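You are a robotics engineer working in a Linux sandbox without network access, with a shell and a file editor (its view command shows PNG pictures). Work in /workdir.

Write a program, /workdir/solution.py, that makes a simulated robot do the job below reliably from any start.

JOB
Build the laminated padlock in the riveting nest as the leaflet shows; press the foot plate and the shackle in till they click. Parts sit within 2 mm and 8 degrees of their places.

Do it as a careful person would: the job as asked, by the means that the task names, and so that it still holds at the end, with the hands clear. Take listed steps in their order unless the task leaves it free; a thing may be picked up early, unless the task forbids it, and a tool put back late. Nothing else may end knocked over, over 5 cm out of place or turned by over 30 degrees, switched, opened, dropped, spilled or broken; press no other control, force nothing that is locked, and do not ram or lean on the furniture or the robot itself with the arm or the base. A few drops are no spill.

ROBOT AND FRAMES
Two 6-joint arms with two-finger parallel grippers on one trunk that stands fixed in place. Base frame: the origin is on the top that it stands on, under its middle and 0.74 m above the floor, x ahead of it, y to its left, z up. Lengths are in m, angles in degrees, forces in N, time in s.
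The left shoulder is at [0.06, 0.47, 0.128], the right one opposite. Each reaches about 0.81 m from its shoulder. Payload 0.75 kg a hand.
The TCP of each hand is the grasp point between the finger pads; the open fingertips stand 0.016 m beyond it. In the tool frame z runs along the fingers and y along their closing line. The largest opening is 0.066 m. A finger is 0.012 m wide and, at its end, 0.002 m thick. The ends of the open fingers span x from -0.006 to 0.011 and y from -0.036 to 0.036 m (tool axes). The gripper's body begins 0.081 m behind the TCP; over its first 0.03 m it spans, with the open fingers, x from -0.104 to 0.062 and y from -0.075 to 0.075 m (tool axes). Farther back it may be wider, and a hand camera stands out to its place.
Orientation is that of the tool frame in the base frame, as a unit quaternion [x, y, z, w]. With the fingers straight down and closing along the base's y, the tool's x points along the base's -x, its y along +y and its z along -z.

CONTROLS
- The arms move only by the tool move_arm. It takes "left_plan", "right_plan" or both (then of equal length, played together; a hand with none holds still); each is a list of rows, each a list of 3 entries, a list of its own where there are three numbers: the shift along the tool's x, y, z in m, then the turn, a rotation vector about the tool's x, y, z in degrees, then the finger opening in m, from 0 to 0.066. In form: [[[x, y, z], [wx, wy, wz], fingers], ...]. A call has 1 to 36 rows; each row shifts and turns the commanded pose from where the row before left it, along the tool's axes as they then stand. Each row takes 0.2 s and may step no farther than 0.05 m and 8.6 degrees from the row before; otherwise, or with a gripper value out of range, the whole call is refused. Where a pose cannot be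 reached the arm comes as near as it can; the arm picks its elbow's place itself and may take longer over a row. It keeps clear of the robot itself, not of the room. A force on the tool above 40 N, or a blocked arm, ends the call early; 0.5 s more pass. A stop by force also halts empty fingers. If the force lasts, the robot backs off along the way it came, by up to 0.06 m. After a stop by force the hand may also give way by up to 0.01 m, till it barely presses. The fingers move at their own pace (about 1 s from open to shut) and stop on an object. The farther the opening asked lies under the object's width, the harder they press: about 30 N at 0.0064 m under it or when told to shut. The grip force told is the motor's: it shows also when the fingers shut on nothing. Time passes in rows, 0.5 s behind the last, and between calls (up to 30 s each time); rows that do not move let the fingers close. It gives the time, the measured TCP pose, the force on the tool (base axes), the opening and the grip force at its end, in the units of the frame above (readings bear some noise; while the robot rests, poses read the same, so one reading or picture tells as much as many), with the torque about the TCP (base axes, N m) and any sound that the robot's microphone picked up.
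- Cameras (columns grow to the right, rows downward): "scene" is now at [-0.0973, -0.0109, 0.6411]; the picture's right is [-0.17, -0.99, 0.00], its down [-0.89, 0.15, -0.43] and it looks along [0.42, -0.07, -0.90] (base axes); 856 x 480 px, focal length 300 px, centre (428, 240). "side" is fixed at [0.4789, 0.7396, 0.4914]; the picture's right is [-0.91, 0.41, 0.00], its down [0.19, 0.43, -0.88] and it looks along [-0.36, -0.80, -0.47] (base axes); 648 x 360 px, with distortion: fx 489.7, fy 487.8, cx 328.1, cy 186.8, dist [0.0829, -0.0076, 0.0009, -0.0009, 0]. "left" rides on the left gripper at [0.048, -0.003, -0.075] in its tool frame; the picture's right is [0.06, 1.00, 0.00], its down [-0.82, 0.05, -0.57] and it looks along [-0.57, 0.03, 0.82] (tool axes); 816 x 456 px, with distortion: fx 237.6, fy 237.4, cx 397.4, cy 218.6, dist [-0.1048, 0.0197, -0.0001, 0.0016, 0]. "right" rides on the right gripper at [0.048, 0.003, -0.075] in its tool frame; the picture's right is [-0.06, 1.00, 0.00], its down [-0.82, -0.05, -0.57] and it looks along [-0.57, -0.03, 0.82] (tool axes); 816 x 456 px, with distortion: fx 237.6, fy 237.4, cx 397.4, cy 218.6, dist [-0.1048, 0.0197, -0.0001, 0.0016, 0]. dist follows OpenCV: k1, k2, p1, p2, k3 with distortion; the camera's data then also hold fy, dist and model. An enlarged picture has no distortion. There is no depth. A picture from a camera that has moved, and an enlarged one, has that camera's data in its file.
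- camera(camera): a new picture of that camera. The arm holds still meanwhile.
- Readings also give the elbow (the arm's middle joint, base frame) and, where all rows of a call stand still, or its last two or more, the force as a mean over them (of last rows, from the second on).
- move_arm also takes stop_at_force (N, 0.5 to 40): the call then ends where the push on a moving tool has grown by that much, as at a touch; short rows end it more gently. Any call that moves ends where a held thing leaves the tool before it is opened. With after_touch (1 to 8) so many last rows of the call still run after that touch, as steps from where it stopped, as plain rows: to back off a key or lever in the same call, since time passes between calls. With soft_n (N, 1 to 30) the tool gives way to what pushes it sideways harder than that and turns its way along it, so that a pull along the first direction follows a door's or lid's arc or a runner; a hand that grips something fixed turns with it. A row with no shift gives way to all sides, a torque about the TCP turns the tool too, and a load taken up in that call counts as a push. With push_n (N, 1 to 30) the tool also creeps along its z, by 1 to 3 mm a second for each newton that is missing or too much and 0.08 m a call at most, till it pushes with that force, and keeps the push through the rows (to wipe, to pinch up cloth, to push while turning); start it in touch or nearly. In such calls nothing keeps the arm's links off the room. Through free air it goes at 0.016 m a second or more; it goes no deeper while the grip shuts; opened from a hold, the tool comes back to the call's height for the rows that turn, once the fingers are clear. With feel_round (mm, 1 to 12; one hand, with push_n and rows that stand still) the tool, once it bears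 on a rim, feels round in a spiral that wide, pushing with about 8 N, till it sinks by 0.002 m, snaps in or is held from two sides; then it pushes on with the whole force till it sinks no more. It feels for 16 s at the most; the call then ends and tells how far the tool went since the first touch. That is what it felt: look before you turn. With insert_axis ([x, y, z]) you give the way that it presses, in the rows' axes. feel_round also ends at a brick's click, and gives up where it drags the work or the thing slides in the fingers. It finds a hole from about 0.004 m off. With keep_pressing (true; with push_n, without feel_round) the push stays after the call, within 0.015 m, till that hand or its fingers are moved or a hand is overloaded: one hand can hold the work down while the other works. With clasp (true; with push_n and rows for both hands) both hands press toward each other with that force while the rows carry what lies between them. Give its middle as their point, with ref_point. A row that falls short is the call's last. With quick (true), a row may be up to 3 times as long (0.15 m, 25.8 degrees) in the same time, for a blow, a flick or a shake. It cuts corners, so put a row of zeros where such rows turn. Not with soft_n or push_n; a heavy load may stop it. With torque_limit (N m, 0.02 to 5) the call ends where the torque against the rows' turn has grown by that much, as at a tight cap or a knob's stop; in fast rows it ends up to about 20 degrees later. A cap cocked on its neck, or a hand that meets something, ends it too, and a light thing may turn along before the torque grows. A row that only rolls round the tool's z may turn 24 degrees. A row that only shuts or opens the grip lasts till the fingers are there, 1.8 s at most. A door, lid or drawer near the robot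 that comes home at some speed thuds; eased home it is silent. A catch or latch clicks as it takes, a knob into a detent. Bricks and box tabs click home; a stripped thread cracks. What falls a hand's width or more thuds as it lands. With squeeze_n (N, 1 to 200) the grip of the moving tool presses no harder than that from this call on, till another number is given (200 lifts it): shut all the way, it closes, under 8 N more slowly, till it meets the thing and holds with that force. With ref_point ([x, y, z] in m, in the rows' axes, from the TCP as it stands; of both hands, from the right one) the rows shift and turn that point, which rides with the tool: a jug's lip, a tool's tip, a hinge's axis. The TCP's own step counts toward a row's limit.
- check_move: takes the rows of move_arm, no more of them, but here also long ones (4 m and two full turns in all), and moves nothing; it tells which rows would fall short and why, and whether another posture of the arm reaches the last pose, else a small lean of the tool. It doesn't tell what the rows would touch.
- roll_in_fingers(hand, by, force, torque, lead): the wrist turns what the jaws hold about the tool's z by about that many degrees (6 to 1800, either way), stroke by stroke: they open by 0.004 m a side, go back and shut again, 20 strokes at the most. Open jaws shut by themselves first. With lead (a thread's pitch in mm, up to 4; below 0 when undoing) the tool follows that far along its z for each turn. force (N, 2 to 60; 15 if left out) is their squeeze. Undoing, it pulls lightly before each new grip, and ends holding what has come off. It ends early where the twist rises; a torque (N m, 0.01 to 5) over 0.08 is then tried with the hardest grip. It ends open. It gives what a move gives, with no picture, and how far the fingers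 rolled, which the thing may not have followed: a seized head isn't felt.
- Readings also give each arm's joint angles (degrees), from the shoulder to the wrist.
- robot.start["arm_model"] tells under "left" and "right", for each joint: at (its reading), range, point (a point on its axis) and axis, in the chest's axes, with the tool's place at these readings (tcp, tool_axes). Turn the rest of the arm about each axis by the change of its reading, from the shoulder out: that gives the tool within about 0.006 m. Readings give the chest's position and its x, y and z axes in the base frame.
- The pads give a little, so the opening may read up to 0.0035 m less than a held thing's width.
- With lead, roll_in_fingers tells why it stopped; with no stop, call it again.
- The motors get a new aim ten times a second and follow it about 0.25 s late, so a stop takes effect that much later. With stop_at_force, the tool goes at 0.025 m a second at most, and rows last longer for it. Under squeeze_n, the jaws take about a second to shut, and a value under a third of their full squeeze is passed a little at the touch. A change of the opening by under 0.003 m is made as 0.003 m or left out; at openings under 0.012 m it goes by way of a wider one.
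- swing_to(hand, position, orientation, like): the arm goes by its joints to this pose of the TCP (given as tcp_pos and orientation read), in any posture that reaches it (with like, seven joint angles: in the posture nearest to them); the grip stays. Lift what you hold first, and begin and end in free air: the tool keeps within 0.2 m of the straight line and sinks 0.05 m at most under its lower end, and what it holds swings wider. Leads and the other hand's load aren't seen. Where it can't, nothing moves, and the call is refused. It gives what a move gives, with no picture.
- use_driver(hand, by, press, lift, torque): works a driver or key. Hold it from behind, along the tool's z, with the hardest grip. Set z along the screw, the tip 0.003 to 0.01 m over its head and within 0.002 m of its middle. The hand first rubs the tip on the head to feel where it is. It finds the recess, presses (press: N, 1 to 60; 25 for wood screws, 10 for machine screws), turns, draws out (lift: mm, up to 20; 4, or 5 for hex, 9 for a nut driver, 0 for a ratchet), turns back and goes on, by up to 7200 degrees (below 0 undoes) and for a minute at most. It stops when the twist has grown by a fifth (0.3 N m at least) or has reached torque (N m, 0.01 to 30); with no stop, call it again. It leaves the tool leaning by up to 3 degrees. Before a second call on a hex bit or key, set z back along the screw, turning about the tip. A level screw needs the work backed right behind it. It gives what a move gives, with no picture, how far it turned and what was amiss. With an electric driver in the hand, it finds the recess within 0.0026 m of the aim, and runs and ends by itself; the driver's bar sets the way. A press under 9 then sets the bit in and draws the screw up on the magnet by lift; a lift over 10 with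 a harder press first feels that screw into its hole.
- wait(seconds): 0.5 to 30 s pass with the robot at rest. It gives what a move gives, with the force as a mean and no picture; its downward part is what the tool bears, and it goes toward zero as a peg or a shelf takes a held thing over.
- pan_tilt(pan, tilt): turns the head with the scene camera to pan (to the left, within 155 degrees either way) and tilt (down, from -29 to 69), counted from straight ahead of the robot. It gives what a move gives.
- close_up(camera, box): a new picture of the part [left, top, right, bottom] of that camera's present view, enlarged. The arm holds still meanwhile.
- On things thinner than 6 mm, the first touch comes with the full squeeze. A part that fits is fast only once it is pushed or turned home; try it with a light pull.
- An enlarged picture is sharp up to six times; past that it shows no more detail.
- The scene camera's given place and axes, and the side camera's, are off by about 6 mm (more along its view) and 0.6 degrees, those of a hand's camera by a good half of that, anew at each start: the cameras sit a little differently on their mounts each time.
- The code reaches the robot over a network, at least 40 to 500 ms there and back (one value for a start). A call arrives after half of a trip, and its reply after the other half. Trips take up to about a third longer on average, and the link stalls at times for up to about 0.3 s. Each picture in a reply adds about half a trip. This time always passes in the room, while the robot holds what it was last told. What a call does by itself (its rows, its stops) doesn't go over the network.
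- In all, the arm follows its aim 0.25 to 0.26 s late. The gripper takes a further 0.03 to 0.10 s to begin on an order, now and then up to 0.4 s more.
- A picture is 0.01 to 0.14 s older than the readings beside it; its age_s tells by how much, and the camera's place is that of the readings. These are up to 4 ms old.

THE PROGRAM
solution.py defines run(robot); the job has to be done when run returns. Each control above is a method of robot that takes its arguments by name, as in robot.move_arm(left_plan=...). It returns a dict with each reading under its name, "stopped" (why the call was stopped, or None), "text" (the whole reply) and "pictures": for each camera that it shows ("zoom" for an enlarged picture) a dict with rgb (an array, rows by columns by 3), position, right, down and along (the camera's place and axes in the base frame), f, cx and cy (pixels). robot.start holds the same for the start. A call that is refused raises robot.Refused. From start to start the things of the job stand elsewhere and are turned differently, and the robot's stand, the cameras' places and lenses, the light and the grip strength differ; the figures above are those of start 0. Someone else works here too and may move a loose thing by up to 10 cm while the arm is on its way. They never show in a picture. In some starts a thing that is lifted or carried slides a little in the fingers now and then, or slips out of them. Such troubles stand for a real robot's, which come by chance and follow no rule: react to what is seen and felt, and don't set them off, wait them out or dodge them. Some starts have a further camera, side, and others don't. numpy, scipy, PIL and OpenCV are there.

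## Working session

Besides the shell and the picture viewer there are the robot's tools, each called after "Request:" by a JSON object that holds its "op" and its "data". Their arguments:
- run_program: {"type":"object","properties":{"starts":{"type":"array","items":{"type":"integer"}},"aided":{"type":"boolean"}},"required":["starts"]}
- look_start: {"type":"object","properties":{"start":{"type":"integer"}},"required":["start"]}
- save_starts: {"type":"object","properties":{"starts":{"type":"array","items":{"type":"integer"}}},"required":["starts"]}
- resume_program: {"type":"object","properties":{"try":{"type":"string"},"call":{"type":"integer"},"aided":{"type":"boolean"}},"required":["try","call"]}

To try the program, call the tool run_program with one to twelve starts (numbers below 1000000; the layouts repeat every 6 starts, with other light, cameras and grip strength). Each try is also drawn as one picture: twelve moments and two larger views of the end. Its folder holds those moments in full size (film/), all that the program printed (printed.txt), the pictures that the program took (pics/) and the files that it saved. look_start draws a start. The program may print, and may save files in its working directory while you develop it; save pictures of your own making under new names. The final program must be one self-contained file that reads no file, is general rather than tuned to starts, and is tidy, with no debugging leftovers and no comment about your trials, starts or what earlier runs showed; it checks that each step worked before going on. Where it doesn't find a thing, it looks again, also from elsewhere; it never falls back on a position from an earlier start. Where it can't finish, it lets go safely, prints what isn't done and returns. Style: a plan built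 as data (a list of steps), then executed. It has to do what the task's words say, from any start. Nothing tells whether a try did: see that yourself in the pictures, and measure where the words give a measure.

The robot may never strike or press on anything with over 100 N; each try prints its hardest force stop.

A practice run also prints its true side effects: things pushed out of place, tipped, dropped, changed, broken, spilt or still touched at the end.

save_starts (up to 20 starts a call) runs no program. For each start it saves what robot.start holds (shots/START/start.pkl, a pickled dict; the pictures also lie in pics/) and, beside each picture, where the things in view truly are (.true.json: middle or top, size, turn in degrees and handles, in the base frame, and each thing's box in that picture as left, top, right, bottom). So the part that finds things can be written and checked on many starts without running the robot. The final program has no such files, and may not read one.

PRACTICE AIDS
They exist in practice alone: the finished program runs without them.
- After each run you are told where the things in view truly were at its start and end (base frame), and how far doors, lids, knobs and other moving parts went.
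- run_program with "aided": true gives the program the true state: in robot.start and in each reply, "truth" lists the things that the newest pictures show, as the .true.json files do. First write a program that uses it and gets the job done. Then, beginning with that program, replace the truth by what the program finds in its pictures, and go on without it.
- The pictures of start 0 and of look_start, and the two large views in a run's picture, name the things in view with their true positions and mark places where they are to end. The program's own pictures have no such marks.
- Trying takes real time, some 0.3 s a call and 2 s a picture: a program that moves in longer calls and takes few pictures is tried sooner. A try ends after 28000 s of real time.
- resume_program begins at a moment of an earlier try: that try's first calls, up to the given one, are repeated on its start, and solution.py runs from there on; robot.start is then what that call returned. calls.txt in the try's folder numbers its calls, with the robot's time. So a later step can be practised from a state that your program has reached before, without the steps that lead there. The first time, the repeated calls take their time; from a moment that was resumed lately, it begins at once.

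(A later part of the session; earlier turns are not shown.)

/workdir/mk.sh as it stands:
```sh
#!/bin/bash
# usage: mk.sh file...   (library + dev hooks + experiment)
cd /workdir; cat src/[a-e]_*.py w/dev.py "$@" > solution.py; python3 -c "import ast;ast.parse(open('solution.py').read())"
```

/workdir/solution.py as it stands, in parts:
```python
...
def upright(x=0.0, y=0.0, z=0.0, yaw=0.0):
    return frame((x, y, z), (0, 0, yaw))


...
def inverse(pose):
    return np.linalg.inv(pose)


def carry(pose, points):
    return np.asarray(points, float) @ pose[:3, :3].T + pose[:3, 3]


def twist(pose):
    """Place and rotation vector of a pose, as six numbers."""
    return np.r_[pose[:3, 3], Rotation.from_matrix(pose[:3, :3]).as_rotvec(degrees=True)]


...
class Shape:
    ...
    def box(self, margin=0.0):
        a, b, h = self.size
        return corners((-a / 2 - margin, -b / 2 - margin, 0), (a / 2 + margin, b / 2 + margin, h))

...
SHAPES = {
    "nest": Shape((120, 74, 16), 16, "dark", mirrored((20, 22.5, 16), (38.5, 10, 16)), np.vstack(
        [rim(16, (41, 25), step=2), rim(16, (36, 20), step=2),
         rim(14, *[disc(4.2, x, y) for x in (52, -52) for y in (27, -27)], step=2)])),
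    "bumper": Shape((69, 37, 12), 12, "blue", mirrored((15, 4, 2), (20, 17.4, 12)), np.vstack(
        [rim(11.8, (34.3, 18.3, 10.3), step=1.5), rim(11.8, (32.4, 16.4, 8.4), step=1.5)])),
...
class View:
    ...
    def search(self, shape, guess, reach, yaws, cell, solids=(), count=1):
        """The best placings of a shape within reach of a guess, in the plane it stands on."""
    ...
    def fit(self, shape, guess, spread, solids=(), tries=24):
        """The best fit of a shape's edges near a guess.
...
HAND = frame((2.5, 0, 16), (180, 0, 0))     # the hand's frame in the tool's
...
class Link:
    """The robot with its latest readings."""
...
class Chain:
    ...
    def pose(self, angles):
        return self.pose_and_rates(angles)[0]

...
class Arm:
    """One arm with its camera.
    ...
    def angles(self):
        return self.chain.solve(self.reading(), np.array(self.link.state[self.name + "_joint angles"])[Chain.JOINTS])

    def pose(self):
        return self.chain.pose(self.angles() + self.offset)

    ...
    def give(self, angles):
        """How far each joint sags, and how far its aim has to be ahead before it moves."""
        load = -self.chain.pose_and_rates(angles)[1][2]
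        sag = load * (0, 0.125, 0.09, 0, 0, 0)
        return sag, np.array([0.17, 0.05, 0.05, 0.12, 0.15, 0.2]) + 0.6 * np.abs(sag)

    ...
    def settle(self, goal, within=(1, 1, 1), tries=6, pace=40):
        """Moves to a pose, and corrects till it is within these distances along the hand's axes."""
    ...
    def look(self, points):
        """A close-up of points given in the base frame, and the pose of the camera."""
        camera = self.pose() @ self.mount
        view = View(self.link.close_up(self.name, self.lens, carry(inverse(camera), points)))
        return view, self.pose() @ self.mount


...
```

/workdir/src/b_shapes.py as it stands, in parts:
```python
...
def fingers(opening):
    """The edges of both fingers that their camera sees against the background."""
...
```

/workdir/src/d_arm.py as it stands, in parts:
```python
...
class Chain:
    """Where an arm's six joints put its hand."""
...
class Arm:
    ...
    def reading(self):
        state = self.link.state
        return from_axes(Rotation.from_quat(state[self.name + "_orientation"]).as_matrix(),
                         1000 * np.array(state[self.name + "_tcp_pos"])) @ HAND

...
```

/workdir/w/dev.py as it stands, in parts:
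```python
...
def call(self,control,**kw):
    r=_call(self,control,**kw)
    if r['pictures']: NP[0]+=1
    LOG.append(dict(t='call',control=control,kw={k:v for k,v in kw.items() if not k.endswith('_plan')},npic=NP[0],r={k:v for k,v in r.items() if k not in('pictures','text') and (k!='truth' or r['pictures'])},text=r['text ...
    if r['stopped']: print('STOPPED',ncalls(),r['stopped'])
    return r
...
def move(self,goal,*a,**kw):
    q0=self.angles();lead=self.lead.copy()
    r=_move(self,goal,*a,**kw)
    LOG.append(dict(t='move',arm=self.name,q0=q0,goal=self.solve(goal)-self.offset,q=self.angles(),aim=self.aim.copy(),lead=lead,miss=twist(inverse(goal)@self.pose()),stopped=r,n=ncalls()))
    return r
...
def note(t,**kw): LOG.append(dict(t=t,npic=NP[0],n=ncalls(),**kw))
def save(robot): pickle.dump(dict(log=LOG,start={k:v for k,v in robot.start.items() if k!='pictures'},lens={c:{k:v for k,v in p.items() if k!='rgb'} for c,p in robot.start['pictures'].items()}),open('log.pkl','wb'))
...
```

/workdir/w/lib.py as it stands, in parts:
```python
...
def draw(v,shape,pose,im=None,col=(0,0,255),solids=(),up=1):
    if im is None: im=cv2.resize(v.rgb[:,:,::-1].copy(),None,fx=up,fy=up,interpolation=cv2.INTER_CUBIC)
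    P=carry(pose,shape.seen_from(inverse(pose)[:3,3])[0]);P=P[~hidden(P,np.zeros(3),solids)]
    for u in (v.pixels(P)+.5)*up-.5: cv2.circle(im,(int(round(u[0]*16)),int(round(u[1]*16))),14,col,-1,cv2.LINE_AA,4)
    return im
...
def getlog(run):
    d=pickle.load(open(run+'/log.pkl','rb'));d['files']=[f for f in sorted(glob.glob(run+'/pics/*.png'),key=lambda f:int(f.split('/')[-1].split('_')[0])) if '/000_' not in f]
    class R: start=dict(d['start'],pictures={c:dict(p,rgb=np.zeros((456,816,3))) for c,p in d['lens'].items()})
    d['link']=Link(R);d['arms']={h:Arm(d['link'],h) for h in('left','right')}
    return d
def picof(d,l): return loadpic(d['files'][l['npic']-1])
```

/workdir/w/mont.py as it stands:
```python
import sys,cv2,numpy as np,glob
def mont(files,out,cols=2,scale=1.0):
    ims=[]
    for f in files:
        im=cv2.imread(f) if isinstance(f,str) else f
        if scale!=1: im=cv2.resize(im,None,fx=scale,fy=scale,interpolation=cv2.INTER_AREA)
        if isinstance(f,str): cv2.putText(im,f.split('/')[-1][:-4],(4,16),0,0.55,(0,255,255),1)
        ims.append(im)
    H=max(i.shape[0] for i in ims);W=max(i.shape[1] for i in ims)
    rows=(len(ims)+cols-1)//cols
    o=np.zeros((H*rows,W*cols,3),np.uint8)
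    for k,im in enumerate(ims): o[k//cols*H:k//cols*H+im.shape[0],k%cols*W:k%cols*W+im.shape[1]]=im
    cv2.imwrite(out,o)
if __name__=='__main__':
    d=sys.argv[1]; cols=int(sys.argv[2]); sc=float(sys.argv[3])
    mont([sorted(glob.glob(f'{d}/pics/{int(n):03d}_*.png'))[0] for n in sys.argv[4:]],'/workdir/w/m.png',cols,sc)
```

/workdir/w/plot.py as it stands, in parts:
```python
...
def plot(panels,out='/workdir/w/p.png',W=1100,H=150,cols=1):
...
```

Request:
{"op": "run_program", "data": {"starts": [0]}}

```text
start 0: the program ran to its end; ended at 364 s after 256 calls; force stops 0; side effects: none; picture: runs/015_start0/film.png
truly, at the start (base frame, m): padlock bumper middle [0.198, 0.227, 0.006], turned 78.0 degrees; bore plate middle [0.025, -0.305, 0.02], turned 175.0 degrees; bore plate middle [0.034, -0.244, 0.02], turned 170.0 degrees; bore plate middle [0.043, -0.182, 0.02], turned 173.0 degrees; bore plate middle [0.052, -0.121, 0.02], turned 169.0 degrees; latch plate middle [0.26, -0.254, 0.02], turned -167.0 degrees; latch plate middle [0.25, -0.193, 0.02], turned -172.0 degrees; latch plate middle [0.24, -0.132, 0.02], turned -169.0 degrees; shackle plate middle [0.229, -0.071, 0.02], turned -173.0 degrees; shackle plate middle [0.219, -0.01, 0.02], turned -167.0 degrees; padlock core middle [0.198, 0.064, 0.011], turned 108.0 degrees; padlock cam middle [0.106, 0.221, 0.006], turned 103.0 degrees; locking dog middle [0.159, 0.305, 0.006], turned 73.0 degrees; locking dog middle [0.028, 0.297, 0.006], turned 61.0 degrees; riveted foot plate middle [0.304, 0.237, 0.022], turned 111.0 degrees; padlock shackle middle [0.025, 0.144, 0.043], turned 77.0 degrees
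truly, at the end (base frame, m): padlock bumper middle [0.198, 0.227, 0.006], turned 78.0 degrees; bore plate middle [0.025, -0.305, 0.02], turned 175.0 degrees; bore plate middle [0.034, -0.244, 0.02], turned 170.0 degrees; bore plate middle [0.043, -0.182, 0.02], turned 173.0 degrees; bore plate middle [0.052, -0.121, 0.02], turned 169.0 degrees; latch plate middle [0.26, -0.254, 0.02], turned -167.0 degrees; latch plate middle [0.25, -0.193, 0.02], turned -172.0 degrees; latch plate middle [0.24, -0.132, 0.02], turned -169.0 degrees; shackle plate middle [0.229, -0.071, 0.02], turned -173.0 degrees; shackle plate middle [0.219, -0.01, 0.02], turned -167.0 degrees; padlock core middle [0.198, 0.064, 0.011], turned 108.0 degrees; padlock cam middle [0.106, 0.221, 0.006], turned 103.0 degrees; locking dog middle [0.159, 0.305, 0.006], turned 73.0 degrees; locking dog middle [0.028, 0.297, 0.006], turned 61.0 degrees; riveted foot plate middle [0.304, 0.237, 0.022], turned 111.0 degrees; padlock shackle middle [0.025, 0.144, 0.043], turned 77.0 degrees
swing mean [ 6.07 -0.19 -7.17 -0.32 -1.3   0.13] std [0.19 0.22 0.16 0.   0.   0.04] t 2.1
1row mean [ 6.71  0.27 -6.9  -0.32 -1.3   0.13] std [0.61 1.34 0.99 0.   0.   0.06] t 2.0
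4row mean [ 5.8   0.41 -7.32 -0.32 -1.3  -0.  ] std [0.68 0.73 0.57 0.   0.   0.  ] t 2.6
16row mean [  2.81   0.85 -10.16  -0.32  -1.31  -0.  ] std [1.58 0.54 1.51 0.   0.04 0.  ] t 5.0
ease mean [ -0.43   0.5  -12.94  -0.3   -1.2   -0.  ] std [0.59 0.4  0.54 0.05 0.09 0.  ] t 3.2
4row+0 mean [  0.03   0.54 -12.73  -0.31  -1.29  -0.  ] std [0.54 0.74 0.44 0.03 0.03 0.  ] t 3.2
force mean [  0.29   0.58 -12.69  -0.32  -1.29  -0.  ] std [0.49 0.56 0.62 0.02 0.02 0.  ] t 2.6
onecall mean [  0.75  -0.28 -13.08  -0.32  -1.3    0.09] std [0.7  0.91 0.66 0.   0.   0.08] t 1.8
[[2.1, 2.1, 2.1, 2.5, 2.5, 2.5, 2.5, 2.5, 2.5, 2.5, 2.6, 2.6, 2.6, 2.6, 2.6, 2.5, 2.5, 2.5, 2.5, 2.8, 2.8, 2.8, 2.8, 2.8, 2.8, 2.8, 2.8, 2.8, 2.8, 3.0, 3.0, 3.0, 3.0, 3.0, 3.0, 3.0, 3.0, 3.0, 3.0, 3.8], [-2.2, -2.2, -2.2, -1.5, -1.5, -1.5, -0.9, -0.9, -0.9, -0.9, -0.5, -0.2, -0.2, -0.2, -0.2, 0.4, 0.4, 0.4, 0.4, 1.2, 1.2, 1.2, 1.2, 1.2, 1.9, 1.9, 1.9, 1.9, 1.9, 2.6, 2.6, 2.6, 2.6, 2.6, 3.7, 3.7, 3.7, 3.7, 3.7, 4.1], [-15.5, -15.5, -15.5, -15.5, -15.5, -15.5, -15.5, -15.5, -15.5, -15.5, -15.5, -15.5, -15.5, -15.5, -15.5, -15.5, -15.5, -15.5, -15.5, -15.5, -15.5, -15.5, -15.5, -15.5, -15.4, -15.4, -15.4, -15.4, -15.4, -15.4, -15.4, -15.4, -15.4, -15.4, -15.5, -15.5, -15.5, -15.5, -15.5, -15.4]]
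```

```bash
cd /workdir
cat > w/e12.py <<'EOF'
def run(robot):
    link=Link(robot);a=Arm(link,'right')
    Arm(link,'left').move(upright(300,470,200,180))
    P=upright(219,-10,18,-167)
    G=upright(219,-10,60,-167)@upright(x=10);a.move(G@upright(z=40));a.settle(G)
    def swing(q):
        T=a.chain.pose(q)@inverse(HAND)
        link.call('swing_to',hand='right',position=(T[:3,3]/1000).tolist(),orientation=Rotation.from_matrix(T[:3,:3]).as_quat().tolist(),like=np.insert(q,2,0).tolist())
    try:
        q0=a.angles();q0=q0-a.give(q0)[0];swing(q0)
        for j,st in((0,0.025),(4,0.05),(2,0.05),(3,0.05)):
            q=q0.copy();q[j]-=a.give(q)[1][j]+0.6;swing(q)
            q[j]+=2*a.give(q)[1][j]+0.4;swing(q)
            for i in range(14):
                q[j]+=st;swing(q)
                a.look(carry(P,SHAPES['shackle plate'].box(12)));note('shot',j=j,aim=q.copy(),q=a.angles(),P=P,mount=a.mount,ja=link.state['right_joint angles'])
            q0[j]=q[j]-a.give(q)[1][j];swing(q0)
    finally: save(robot)
EOF
./mk.sh w/e12.py
cat > w/t3.py <<'EOF'
from lib import *
d=getlog(sys.argv[1]);a=d['arms']['right'];S=SHAPES['shackle plate'];PP=[];M=None
for j in(0,4,2,3):
    L=[l for l in d['log'] if l['t']=='shot' and l['j']==j];C=[]
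    for l in L:
        v=picof(d,l);g=inverse(v.cam)@l['P'];m=v.search(S,g,25,np.arange(-12,13,3),1.0)[0];m=v.fit(S,m.pose,(5,5,8,4,4,4),tries=3)
        C.append(m.pose)
    hand=[inverse(c)@inverse(a.mount) for c in C]
    tw=np.array([twist(inverse(hand[0])@h) for h in hand]);rd=np.array([twist(inverse(a.chain.pose(L[0]['q']))@a.chain.pose(l['q'])) for l in L])
    am=np.array([twist(inverse(a.chain.pose(L[0]['aim']))@a.chain.pose(l['aim'])) for l in L])
    for k in range(3): PP.append((f'j{j} axis{k}: camera, reading, aim',[tw[:,k],rd[:,k],am[:,k]]))
plot(PP,W=520,H=230,cols=3)
EOF
```

```text
(no output)
```

Request:
{"op": "run_program", "data": {"starts": [0]}}

```text
start 0: the program ran to its end; ended at 100 s after 129 calls; force stops 0; side effects: none; picture: runs/016_start0/film.png
truly, at the start (base frame, m): padlock bumper middle [0.198, 0.227, 0.006], turned 78.0 degrees; bore plate middle [0.025, -0.305, 0.02], turned 175.0 degrees; bore plate middle [0.034, -0.244, 0.02], turned 170.0 degrees; bore plate middle [0.043, -0.182, 0.02], turned 173.0 degrees; bore plate middle [0.052, -0.121, 0.02], turned 169.0 degrees; latch plate middle [0.26, -0.254, 0.02], turned -167.0 degrees; latch plate middle [0.25, -0.193, 0.02], turned -172.0 degrees; latch plate middle [0.24, -0.132, 0.02], turned -169.0 degrees; shackle plate middle [0.229, -0.071, 0.02], turned -173.0 degrees; shackle plate middle [0.219, -0.01, 0.02], turned -167.0 degrees; padlock core middle [0.198, 0.064, 0.011], turned 108.0 degrees; padlock cam middle [0.106, 0.221, 0.006], turned 103.0 degrees; locking dog middle [0.159, 0.305, 0.006], turned 73.0 degrees; locking dog middle [0.028, 0.297, 0.006], turned 61.0 degrees; riveted foot plate middle [0.304, 0.237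, 0.022], turned 111.0 degrees; padlock shackle middle [0.025, 0.144, 0.043], turned 77.0 degrees
truly, at the end (base frame, m): padlock bumper middle [0.198, 0.227, 0.006], turned 78.0 degrees; bore plate middle [0.025, -0.305, 0.02], turned 175.0 degrees; bore plate middle [0.034, -0.244, 0.02], turned 170.0 degrees; bore plate middle [0.043, -0.182, 0.02], turned 173.0 degrees; bore plate middle [0.052, -0.121, 0.02], turned 169.0 degrees; latch plate middle [0.26, -0.254, 0.02], turned -167.0 degrees; latch plate middle [0.25, -0.193, 0.02], turned -172.0 degrees; latch plate middle [0.24, -0.132, 0.02], turned -169.0 degrees; shackle plate middle [0.229, -0.071, 0.02], turned -173.0 degrees; shackle plate middle [0.219, -0.01, 0.02], turned -167.0 degrees; padlock core middle [0.198, 0.064, 0.011], turned 108.0 degrees; padlock cam middle [0.106, 0.221, 0.006], turned 103.0 degrees; locking dog middle [0.159, 0.305, 0.006], turned 73.0 degrees; locking dog middle [0.028, 0.297, 0.006], turned 61.0 degrees; riveted foot plate middle [0.304, 0.237, 0.022], turned 111.0 degrees; padlock shackle middle [0.025, 0.144, 0.043], turned 77.0 degrees
```

```bash
cd /workdir && python3 w/t3.py runs/016_start0
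```

```text
(no output)
```

View /workdir/w/p.png

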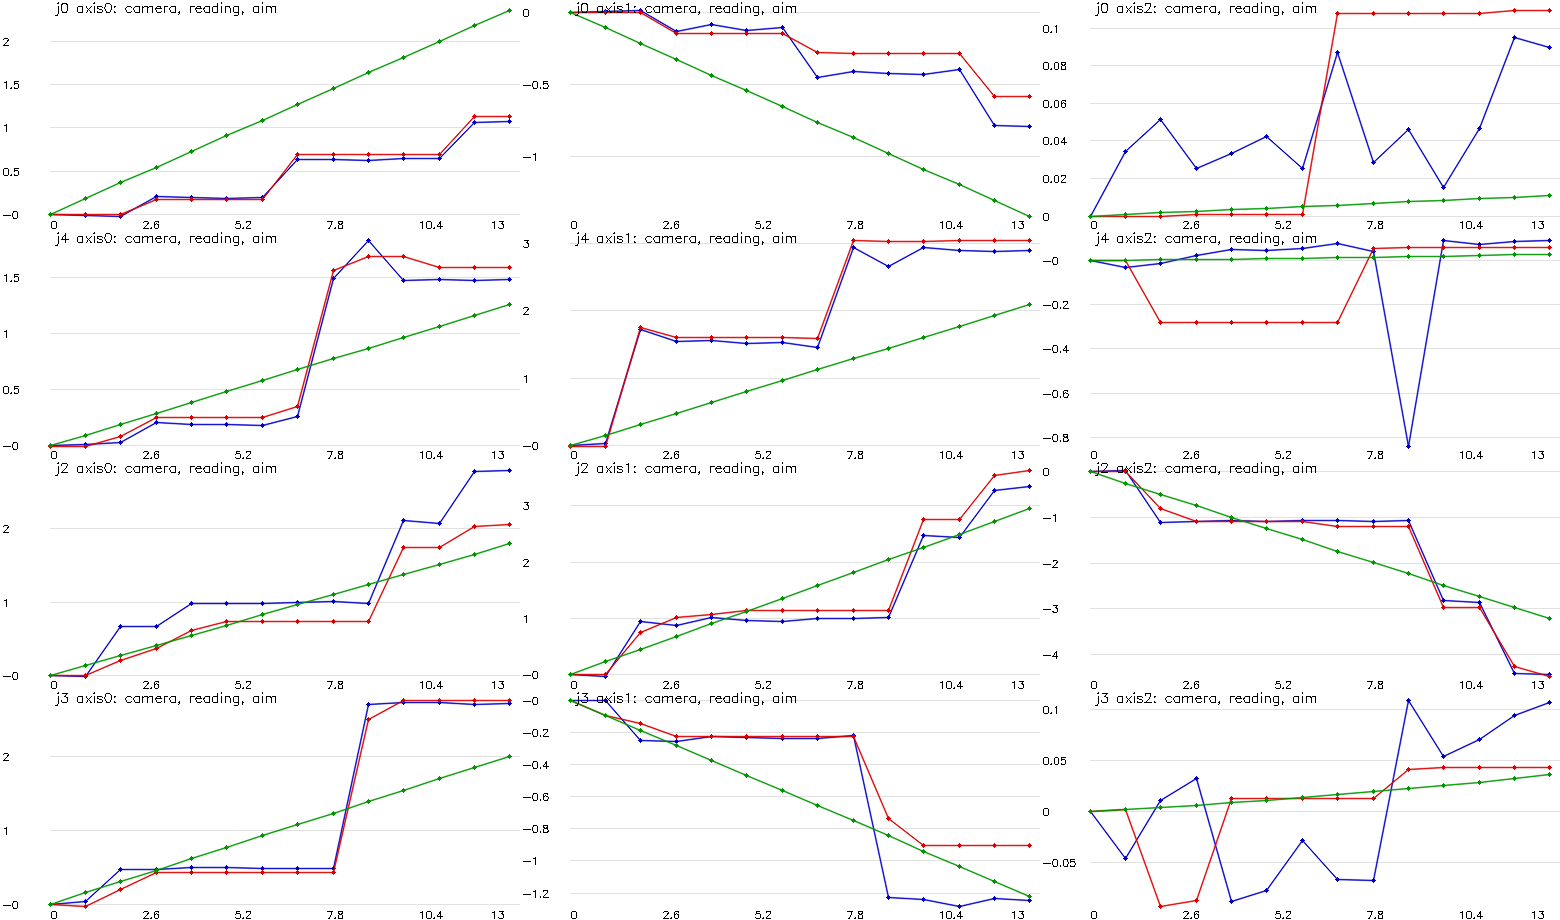

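```bash
cd /workdir && cat > w/e12.py <<'EOF'
def run(robot):
    link=Link(robot);a=Arm(link,'right')
    Arm(link,'left').move(upright(300,470,200,180))
    G=upright(130,0,100,-90);a.move(G@upright(z=40));a.settle(G)
    k=[1]
    def swing(q,kick=0,like=True):
        q=q.copy();k[0]*=-1;q[5]+=k[0]*kick
        T=a.chain.pose(q)@inverse(HAND)
        link.call('swing_to',hand='right',position=(T[:3,3]/1000).tolist(),orientation=Rotation.from_matrix(T[:3,:3]).as_quat().tolist(),**(dict(like=np.insert(q,2,0).tolist()) if like else {}))
    try:
      for mode in('kick.3','kick1','back'):
        q0=a.angles();q0=q0-a.give(q0)[0];swing(q0,1)
        for j,st in((0,0.015),(4,0.03),(2,0.03),(3,0.03)):
            q=q0.copy();q[j]-=a.give(q)[1][j]+0.6;swing(q,1)
            q[j]+=2*a.give(q)[1][j]+0.6;swing(q,1)
            for i in range(20):
                q[j]+=st
                if mode=='back':
                    b=q.copy();b[j]-=2*a.give(q)[1][j]+(0.4 if j==0 else 0.8);swing(b)
                swing(q,{'kick.3':0.3,'kick1':1,'back':0}[mode])
                note('shot',j=j,mode=mode,aim=q.copy(),q=a.angles())
            q0[j]=q[j]-a.give(q)[1][j];swing(q0,1)
    finally: save(robot)
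EOF
./mk.sh w/e12.py
cat > w/t3.py <<'EOF'
from lib import *
d=getlog(sys.argv[1]);a=d['arms']['right'];PP=[]
for j in(0,4,2,3):
  for mode in dict.fromkeys(l['mode'] for l in d['log'] if l['t']=='shot'):
    L=[l for l in d['log'] if l['t']=='shot' and l['j']==j and l['mode']==mode]
    rd=np.array([twist(inverse(a.chain.pose(L[0]['q']))@a.chain.pose(l['q'])) for l in L])
    am=np.array([twist(inverse(a.chain.pose(L[0]['aim']))@a.chain.pose(l['aim'])) for l in L]);k=np.abs(am[-1,:3]).argmax()
    PP.append((f'j{j} {mode} x y z, aim',[rd[:,0],rd[:,1],rd[:,2],am[:,k]]))
plot(PP,W=520,H=230,cols=3)
EOF
```

```text
(no output)
```

Request:
{"op": "run_program", "data": {"starts": [0]}}

```text
start 0: the program ran to its end; ended at 374 s after 365 calls; force stops 0; side effects: none; picture: runs/017_start0/film.png
truly, at the start (base frame, m): padlock bumper middle [0.198, 0.227, 0.006], turned 78.0 degrees; bore plate middle [0.025, -0.305, 0.02], turned 175.0 degrees; bore plate middle [0.034, -0.244, 0.02], turned 170.0 degrees; bore plate middle [0.043, -0.182, 0.02], turned 173.0 degrees; bore plate middle [0.052, -0.121, 0.02], turned 169.0 degrees; latch plate middle [0.26, -0.254, 0.02], turned -167.0 degrees; latch plate middle [0.25, -0.193, 0.02], turned -172.0 degrees; latch plate middle [0.24, -0.132, 0.02], turned -169.0 degrees; shackle plate middle [0.229, -0.071, 0.02], turned -173.0 degrees; shackle plate middle [0.219, -0.01, 0.02], turned -167.0 degrees; padlock core middle [0.198, 0.064, 0.011], turned 108.0 degrees; padlock cam middle [0.106, 0.221, 0.006], turned 103.0 degrees; locking dog middle [0.159, 0.305, 0.006], turned 73.0 degrees; locking dog middle [0.028, 0.297, 0.006], turned 61.0 degrees; riveted foot plate middle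 [0.304, 0.237, 0.022], turned 111.0 degrees; padlock shackle middle [0.025, 0.144, 0.043], turned 77.0 degrees
truly, at the end (base frame, m): padlock bumper middle [0.198, 0.227, 0.006], turned 78.0 degrees; bore plate middle [0.025, -0.305, 0.02], turned 175.0 degrees; bore plate middle [0.034, -0.244, 0.02], turned 170.0 degrees; bore plate middle [0.043, -0.182, 0.02], turned 173.0 degrees; bore plate middle [0.052, -0.121, 0.02], turned 169.0 degrees; latch plate middle [0.26, -0.254, 0.02], turned -167.0 degrees; latch plate middle [0.25, -0.193, 0.02], turned -172.0 degrees; latch plate middle [0.24, -0.132, 0.02], turned -169.0 degrees; shackle plate middle [0.229, -0.071, 0.02], turned -173.0 degrees; shackle plate middle [0.219, -0.01, 0.02], turned -167.0 degrees; padlock core middle [0.198, 0.064, 0.011], turned 108.0 degrees; padlock cam middle [0.106, 0.221, 0.006], turned 103.0 degrees; locking dog middle [0.159, 0.305, 0.006], turned 73.0 degrees; locking dog middle [0.028, 0.297, 0.006], turned 61.0 degrees; riveted foot plate middle [0.304, 0.237, 0.022], turned 111.0 degrees; padlock shackle middle [0.025, 0.144, 0.043], turned 77.0 degrees
```

```bash
cd /workdir && python3 w/t3.py runs/017_start0
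```

```text
(no output)
```

View /workdir/w/p.png

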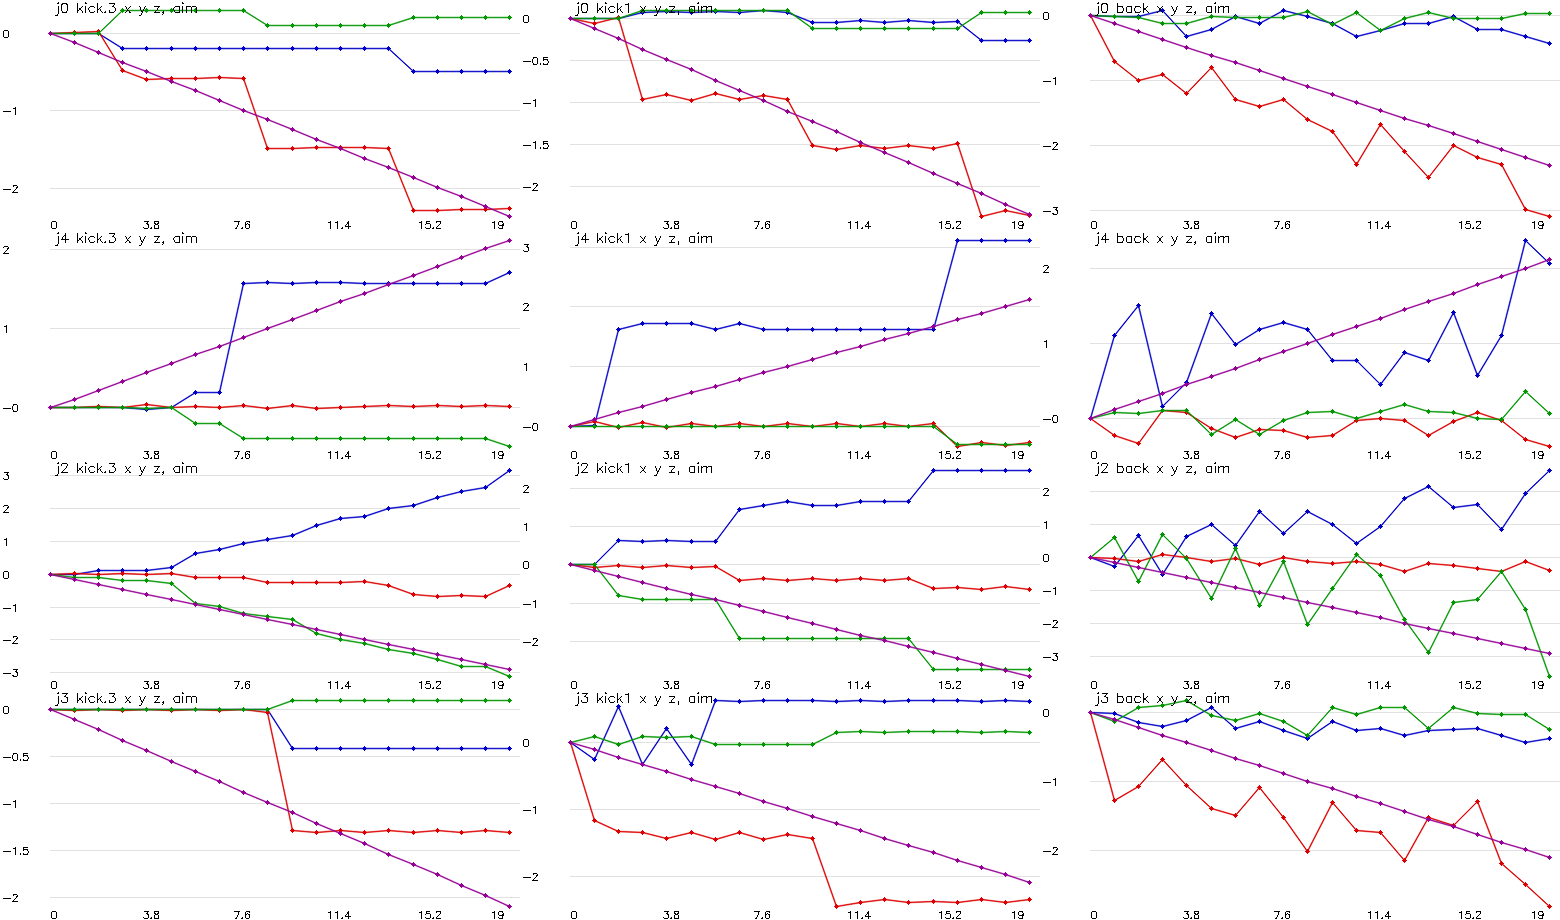

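```bash
cd /workdir && cat > w/t4.py <<'EOF'
from lib import *
d=getlog('runs/015_start0');a=d['arms']['right']
C=[l for l in d['log'] if l['t']=='call']
for l in C[32:60:2]:
    d['link'].state.update(l['r']);ja=np.array(l['r']['right_joint angles'])[Chain.JOINTS]
    print(l['r']['right_tcp_pos'],l['r']['right_orientation'],ja,a.angles()-ja,twist(inverse(a.reading())@a.chain.pose(ja)))
d=getlog('runs/016_start0');a=d['arms']['right'];S=SHAPES['shackle plate']
for j in(4,2):
    L=[l for l in d['log'] if l['t']=='shot' and l['j']==j];H=[]
    for l in L:
        v=picof(d,l);g=inverse(v.cam)@l['P'];m=v.search(S,g,25,np.arange(-12,13,3),1.0)[0];m=v.fit(S,m.pose,(5,5,8,4,4,4),tries=3)
        H.append(inverse(m.pose)@inverse(a.mount))
        ja=lambda l:np.array(l['ja'])[Chain.JOINTS]
        print(twist(inverse(H[0])@H[-1])[3:],twist(inverse(a.chain.pose(L[0]['q']))@a.chain.pose(l['q']))[3:],twist(inverse(a.chain.pose(ja(L[0])))@a.chain.pose(ja(l)))[3:],ja(l))
EOF
python3 w/t4.py
```

```text
[0.1383, -0.01, 0.1154] [-0.706, 0.708, -0.007, -0.01] [80.3 24.4 77.5  0.1 79.7 -9.6] [ 0.05 -0.02 -0.   -0.1  -0.14  0.06] [ 0.54 -0.07 -0.13 -0.12 -0.14 -0.  ]
[0.1381, -0.0109, 0.1166] [-0.706, 0.708, -0.007, -0.011] [80.3 24.2 77.6  0.1 79.8 -9.6] [ 0.02  0.02 -0.06 -0.03 -0.02  0.03] [ 0.37  0.02 -0.2  -0.04 -0.06 -0.  ]
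[0.1381, -0.0104, 0.115] [-0.706, 0.708, -0.007, -0.011] [80.3 24.4 77.5  0.1 79.6 -9.6] [ 0.04 -0.02  0.08 -0.03 -0.03  0.04] [-0.24  0.21  0.27 -0.03  0.04 -0.  ]
[0.1392, -0.0108, 0.1152] [-0.706, 0.708, -0.007, -0.011] [80.2 24.3 77.6  0.1 79.6 -9.7] [-0.    0.03  0.02 -0.04 -0.02 -0.  ] [-0.07 -0.16  0.38 -0.03  0.04 -0.  ]
[0.1392, -0.0113, 0.1152] [-0.706, 0.708, -0.007, -0.011] [80.2 24.2 77.7  0.1 79.6 -9.8] [-0.02  0.03  0.08 -0.04 -0.08  0.09] [-0.13 -0.23  0.69 -0.03  0.04  0.1 ]
[0.1407, -0.0129, 0.1152] [-0.706, 0.708, -0.007, -0.012] [ 80.   24.   78.2   0.1  79.4 -10. ] [-0.06  0.04 -0.1   0.02  0.09  0.04] [ 0.05 -0.38 -0.23  0.03  0.02  0.1 ]
[0.1376, -0.011, 0.1156] [-0.706, 0.708, -0.007, -0.011] [80.4 24.2 77.7  0.1 79.7 -9.5] [-0.02  0.02  0.02 -0.03 -0.11 -0.01] [ 0.25 -0.3   0.29 -0.04 -0.06 -0.  ]
[0.138, -0.012, 0.1141] [-0.706, 0.708, -0.007, -0.011] [80.3 24.1 78.2  0.1 79.3 -9.6] [ 0.01  0.    0.01 -0.03 -0.07  0.02] [ 0.24 -0.04  0.05 -0.04 -0.06 -0.  ]
[0.1371, -0.0118, 0.1134] [-0.706, 0.708, -0.007, -0.011] [80.4 24.1 78.2  0.1 79.2 -9.5] [ 0.03  0.04  0.08 -0.03 -0.09  0.03] [-0.04  0.12  0.75 -0.02  0.04 -0.  ]
[0.1389, -0.0111, 0.1127] [-0.706, 0.708, -0.007, -0.011] [80.2 24.4 78.   0.1 79.2 -9.7] [ 0.02 -0.03  0.05 -0.03 -0.09  0.03] [ 0.1   0.06  0.02 -0.04 -0.06 -0.  ]
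[0.1371, -0.0107, 0.1137] [-0.706, 0.708, -0.007, -0.011] [80.4 24.4 77.8  0.1 79.4 -9.5] [ 0.05 -0.06  0.1  -0.03 -0.11  0.05] [ 0.01  0.29  0.04 -0.04 -0.06 -0.  ]
[0.1365, -0.01, 0.1149] [-0.706, 0.708, -0.007, -0.011] [80.5 24.4 77.6  0.1 79.6 -9.3] [ 0.03  0.01 -0.05 -0.03 -0.03 -0.06] [ 0.36  0.13 -0.14 -0.04 -0.06 -0.1 ]
[0.1376, -0.0109, 0.1147] [-0.706, 0.708, -0.007, -0.011] [80.4 24.3 77.8  0.1 79.5 -9.5] [-0.02 -0.02  0.01 -0.03 -0.05 -0.01] [ 0.13 -0.26 -0.14 -0.04 -0.06 -0.  ]
[0.1383, -0.0108, 0.1138] [-0.706, 0.708, -0.007, -0.011] [80.3 24.4 77.8  0.1 79.4 -9.6] [ 0.   -0.04  0.05 -0.03 -0.08  0.01] [ 0.05 -0.1  -0.06 -0.04 -0.06 -0.  ]
[0. 0. 0.] [0. 0. 0.] [ 0. -0. -0.] [71.9 28.5 78.5 -0.1 72.4 58.9]
[-0.05  0.03 -0.03] [0. 0. 0.] [ 0. -0. -0.] [71.9 28.5 78.5 -0.1 72.4 58.9]
[ 0.37 -0.01 -0.06] [ 0.46 -0.05 -0.11] [ 0.36  0.01 -0.04] [71.9 28.5 78.5 -0.3 72.7 59. ]
[ 0.43 -0.03 -0.07] [ 0.46 -0.05 -0.11] [ 0.36  0.01 -0.04] [71.9 28.5 78.5 -0.3 72.7 59. ]
[ 0.41 -0.06 -0.08] [ 0.46 -0.05 -0.11] [ 0.36  0.01 -0.04] [71.9 28.5 78.5 -0.3 72.7 59. ]
[ 0.46 -0.07 -0.08] [ 0.46 -0.05 -0.11] [ 0.36  0.01 -0.04] [71.9 28.5 78.5 -0.3 72.7 59. ]
[ 0.45 -0.07 -0.08] [ 0.46 -0.05 -0.11] [ 0.36  0.01 -0.04] [71.9 28.5 78.5 -0.3 72.7 59. ]
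[ 0.46 -0.07 -0.07] [ 0.46 -0.05 -0.11] [ 0.36  0.01 -0.04] [71.9 28.5 78.5 -0.3 72.7 59. ]
[ 0.83 -0.37 -0.07] [ 0.77 -0.32 -0.11] [ 0.78 -0.25 -0.04] [71.9 28.5 78.5 -0.3 73.2 59. ]
[ 1.11  0.53 -0.28] [ 0.76 -0.43 -0.11] [ 0.78 -0.25 -0.04] [71.9 28.5 78.5 -0.3 73.2 59. ]
[ 0.84 -0.4  -0.08] [ 0.76 -0.43 -0.11] [ 0.78 -0.25 -0.04] [71.9 28.5 78.5 -0.3 73.2 59. ]
[ 0.89 -0.36 -0.06] [ 0.76 -0.43 -0.11] [ 0.78 -0.25 -0.04] [71.9 28.5 78.5 -0.3 73.2 59. ]
[ 0.92 -0.38 -0.06] [ 0.76 -0.43 -0.11] [ 0.78 -0.25 -0.04] [71.9 28.5 78.5 -0.3 73.2 59. ]
[ 0.9  -0.37 -0.05] [ 0.76 -0.43 -0.11] [ 0.78 -0.25 -0.04] [71.9 28.5 78.5 -0.3 73.2 59. ]
[ 0. -0.  0.] [0. 0. 0.] [0. 0. 0.] [71.9 28.5 78.4 -0.2 73.1 58.9]
[ 0.03 -0.04 -0.01] [0. 0. 0.] [0. 0. 0.] [71.9 28.5 78.4 -0.2 73.1 58.9]
[ 0.14 -0.15  0.01] [ 0.21 -0.14  0.  ] [ 0.09 -0.05  0.  ] [71.9 28.5 78.5 -0.2 73.1 58.9]
[ 0.22 -0.18  0.03] [ 0.21 -0.14  0.  ] [ 0.17 -0.1   0.  ] [71.9 28.5 78.6 -0.2 73.1 58.9]
[ 0.2  -0.26 -0.02] [ 0.2  -0.25  0.  ] [ 0.12 -0.19 -0.03] [71.9 28.5 78.6 -0.1 73.1 58.9]
[ 0.3  -0.24 -0.02] [ 0.2  -0.25  0.  ] [ 0.21 -0.24 -0.03] [71.9 28.5 78.6 -0.1 73.2 58.9]
[ 0.33 -0.25 -0.  ] [ 0.2  -0.25  0.  ] [ 0.21 -0.24 -0.03] [71.9 28.5 78.6 -0.1 73.2 58.9]
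[ 0.28 -0.29 -0.  ] [ 0.2  -0.25  0.  ] [ 0.21 -0.24 -0.03] [71.9 28.5 78.6 -0.1 73.2 58.9]
[ 0.28 -0.3   0.01] [ 0.2  -0.25  0.  ] [ 0.21 -0.24 -0.03] [71.9 28.5 78.6 -0.1 73.2 58.9]
[ 0.26 -0.33 -0.01] [ 0.2  -0.25  0.  ] [ 0.21 -0.24 -0.03] [71.9 28.5 78.6 -0.1 73.2 58.9]
[ 0.49 -0.41  0.04] [ 0.53 -0.41  0.  ] [ 0.55 -0.44 -0.03] [71.9 28.5 79.  -0.1 73.2 58.9]
[ 0.41 -0.39  0.03] [ 0.53 -0.41  0.  ] [ 0.46 -0.39 -0.03] [71.9 28.5 79.  -0.1 73.1 58.9]
[ 0.61 -0.52  0.04] [ 0.64 -0.42  0.  ] [ 0.55 -0.44 -0.03] [71.9 28.5 79.2 -0.1 73.  58.9]
[ 0.52 -0.52  0.02] [ 0.64 -0.42  0.  ] [ 0.64 -0.5  -0.03] [71.9 28.5 79.3 -0.1 73.  58.9]
```

```bash
cd /workdir
cat > w/t5.py <<'EOF'
from lib import *
ims=[]
for run in sorted(glob.glob('runs/014_*')):
    d=getlog(run)
    for l in d['log']:
        if l['t']=='fingers':
            v=picof(d,l);S=fingers(l['w']);g=inverse(l['mount'])
            ms=[v.search(S,g@upright(z=z),9,[0],0.5)[0] for z in range(-8,9,2)]
            m=max(ms,key=lambda m:m.score)
            r=v.fit(S,m.pose,(2,2,2,.7,.7,.7),tries=12)
            print(run,l['arm'],l['w'],'%.2f %.2f'%(m.score,r.score),twist(inverse(g)@m.pose)[:3],twist(inverse(g)@r.pose))
            if l['w']<60 or len(ims)%2==0 and (not ims or last!=(run,l['arm'])): ims.append(cv2.resize(draw(v,S,r.pose),None,fx=.55,fy=.55,interpolation=cv2.INTER_AREA));last=(run,l['arm'])
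mont(ims,'w/m.png',4)
EOF
python3 w/t5.py
```

```text
runs/014_start0 left 65.9 0.56 0.98 [-2.  3. -8.] [-1.34  2.87 -6.57  0.19  0.17 -0.25]
runs/014_start0 left 30.0 0.68 0.98 [-1.5  3.  -6. ] [-1.33  2.89 -6.5   0.17  0.17 -0.28]
runs/014_start0 left 65.9 0.67 0.98 [-2.   3.5 -8. ] [-1.35  2.88 -6.58  0.18  0.17 -0.25]
runs/014_start0 right 65.9 0.53 0.98 [2.5 0.5 0. ] [ 2.58  0.53  1.02 -0.5   0.01 -0.32]
runs/014_start0 right 30.0 0.72 0.98 [3. 1. 0.] [ 2.58  0.55  1.08 -0.53  0.05 -0.22]
runs/014_start0 right 65.9 0.60 0.98 [3.  0.5 0. ] [ 2.58  0.53  1.03 -0.51 -0.   -0.32]
runs/014_start2 left 66.0 0.79 0.97 [3.  2.5 2. ] [ 2.4   2.21  1.42  0.13  0.3  -0.17]
runs/014_start2 left 30.0 0.82 0.97 [2.5 2.5 0. ] [ 2.44  2.23  1.53  0.12  0.37 -0.23]
runs/014_start2 left 66.0 0.77 0.97 [3.  2.5 2. ] [ 2.4   2.21  1.42  0.13  0.3  -0.17]
runs/014_start2 right 66.0 0.89 0.99 [ 0.   0.5 -4. ] [-0.08  0.6  -4.12 -0.08 -0.02  0.32]
runs/014_start2 right 30.0 0.91 0.99 [ 0.   0.5 -4. ] [ 0.    0.59 -3.86 -0.06  0.01  0.34]
runs/014_start2 right 66.0 0.89 0.99 [ 0.   0.5 -4. ] [-0.08  0.6  -4.12 -0.08 -0.02  0.33]
runs/014_start3 left 66.0 0.82 0.99 [ 2.5 -1.   0. ] [ 2.2  -0.92 -0.01  0.21  0.01  0.17]
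runs/014_start3 left 30.0 0.82 0.99 [ 2.5 -1.   0. ] [ 2.29 -0.88  0.27  0.21  0.06  0.07]
runs/014_start3 left 66.0 0.76 0.98 [ 2. -1. -2.] [ 2.19 -0.92 -0.03  0.2   0.03  0.17]
runs/014_start3 right 66.0 0.77 0.98 [2. 1. 4.] [1.87 0.76 4.4  0.01 0.17 0.29]
runs/014_start3 right 30.0 0.84 0.98 [2.  0.5 4. ] [1.93 0.72 4.58 0.03 0.23 0.35]
runs/014_start3 right 66.0 0.78 0.99 [2.  0.5 4. ] [1.87 0.75 4.39 0.02 0.16 0.29]
runs/014_start7 left 66.10000000000001 0.82 0.98 [ 3.5  2.  -4. ] [ 3.22  1.78 -3.25  0.02  0.16 -0.2 ]
runs/014_start7 left 30.099999999999998 0.84 0.99 [ 3.5  2.  -4. ] [ 3.21  1.81 -3.24  0.03  0.2  -0.28]
runs/014_start7 left 66.10000000000001 0.82 0.98 [ 3.5  2.  -4. ] [ 3.22  1.78 -3.25  0.02  0.17 -0.2 ]
runs/014_start7 right 66.10000000000001 0.70 0.98 [ 7.5 -1.   2. ] [ 6.57 -1.1   2.   -0.27  0.13 -0.28]
runs/014_start7 right 30.099999999999998 0.75 0.99 [ 7.5 -1.   2. ] [ 6.57 -1.11  2.05 -0.32  0.24 -0.15]
runs/014_start7 right 66.10000000000001 0.70 0.98 [ 7.5 -1.   2. ] [ 6.57 -1.1   1.99 -0.27  0.13 -0.28]
```

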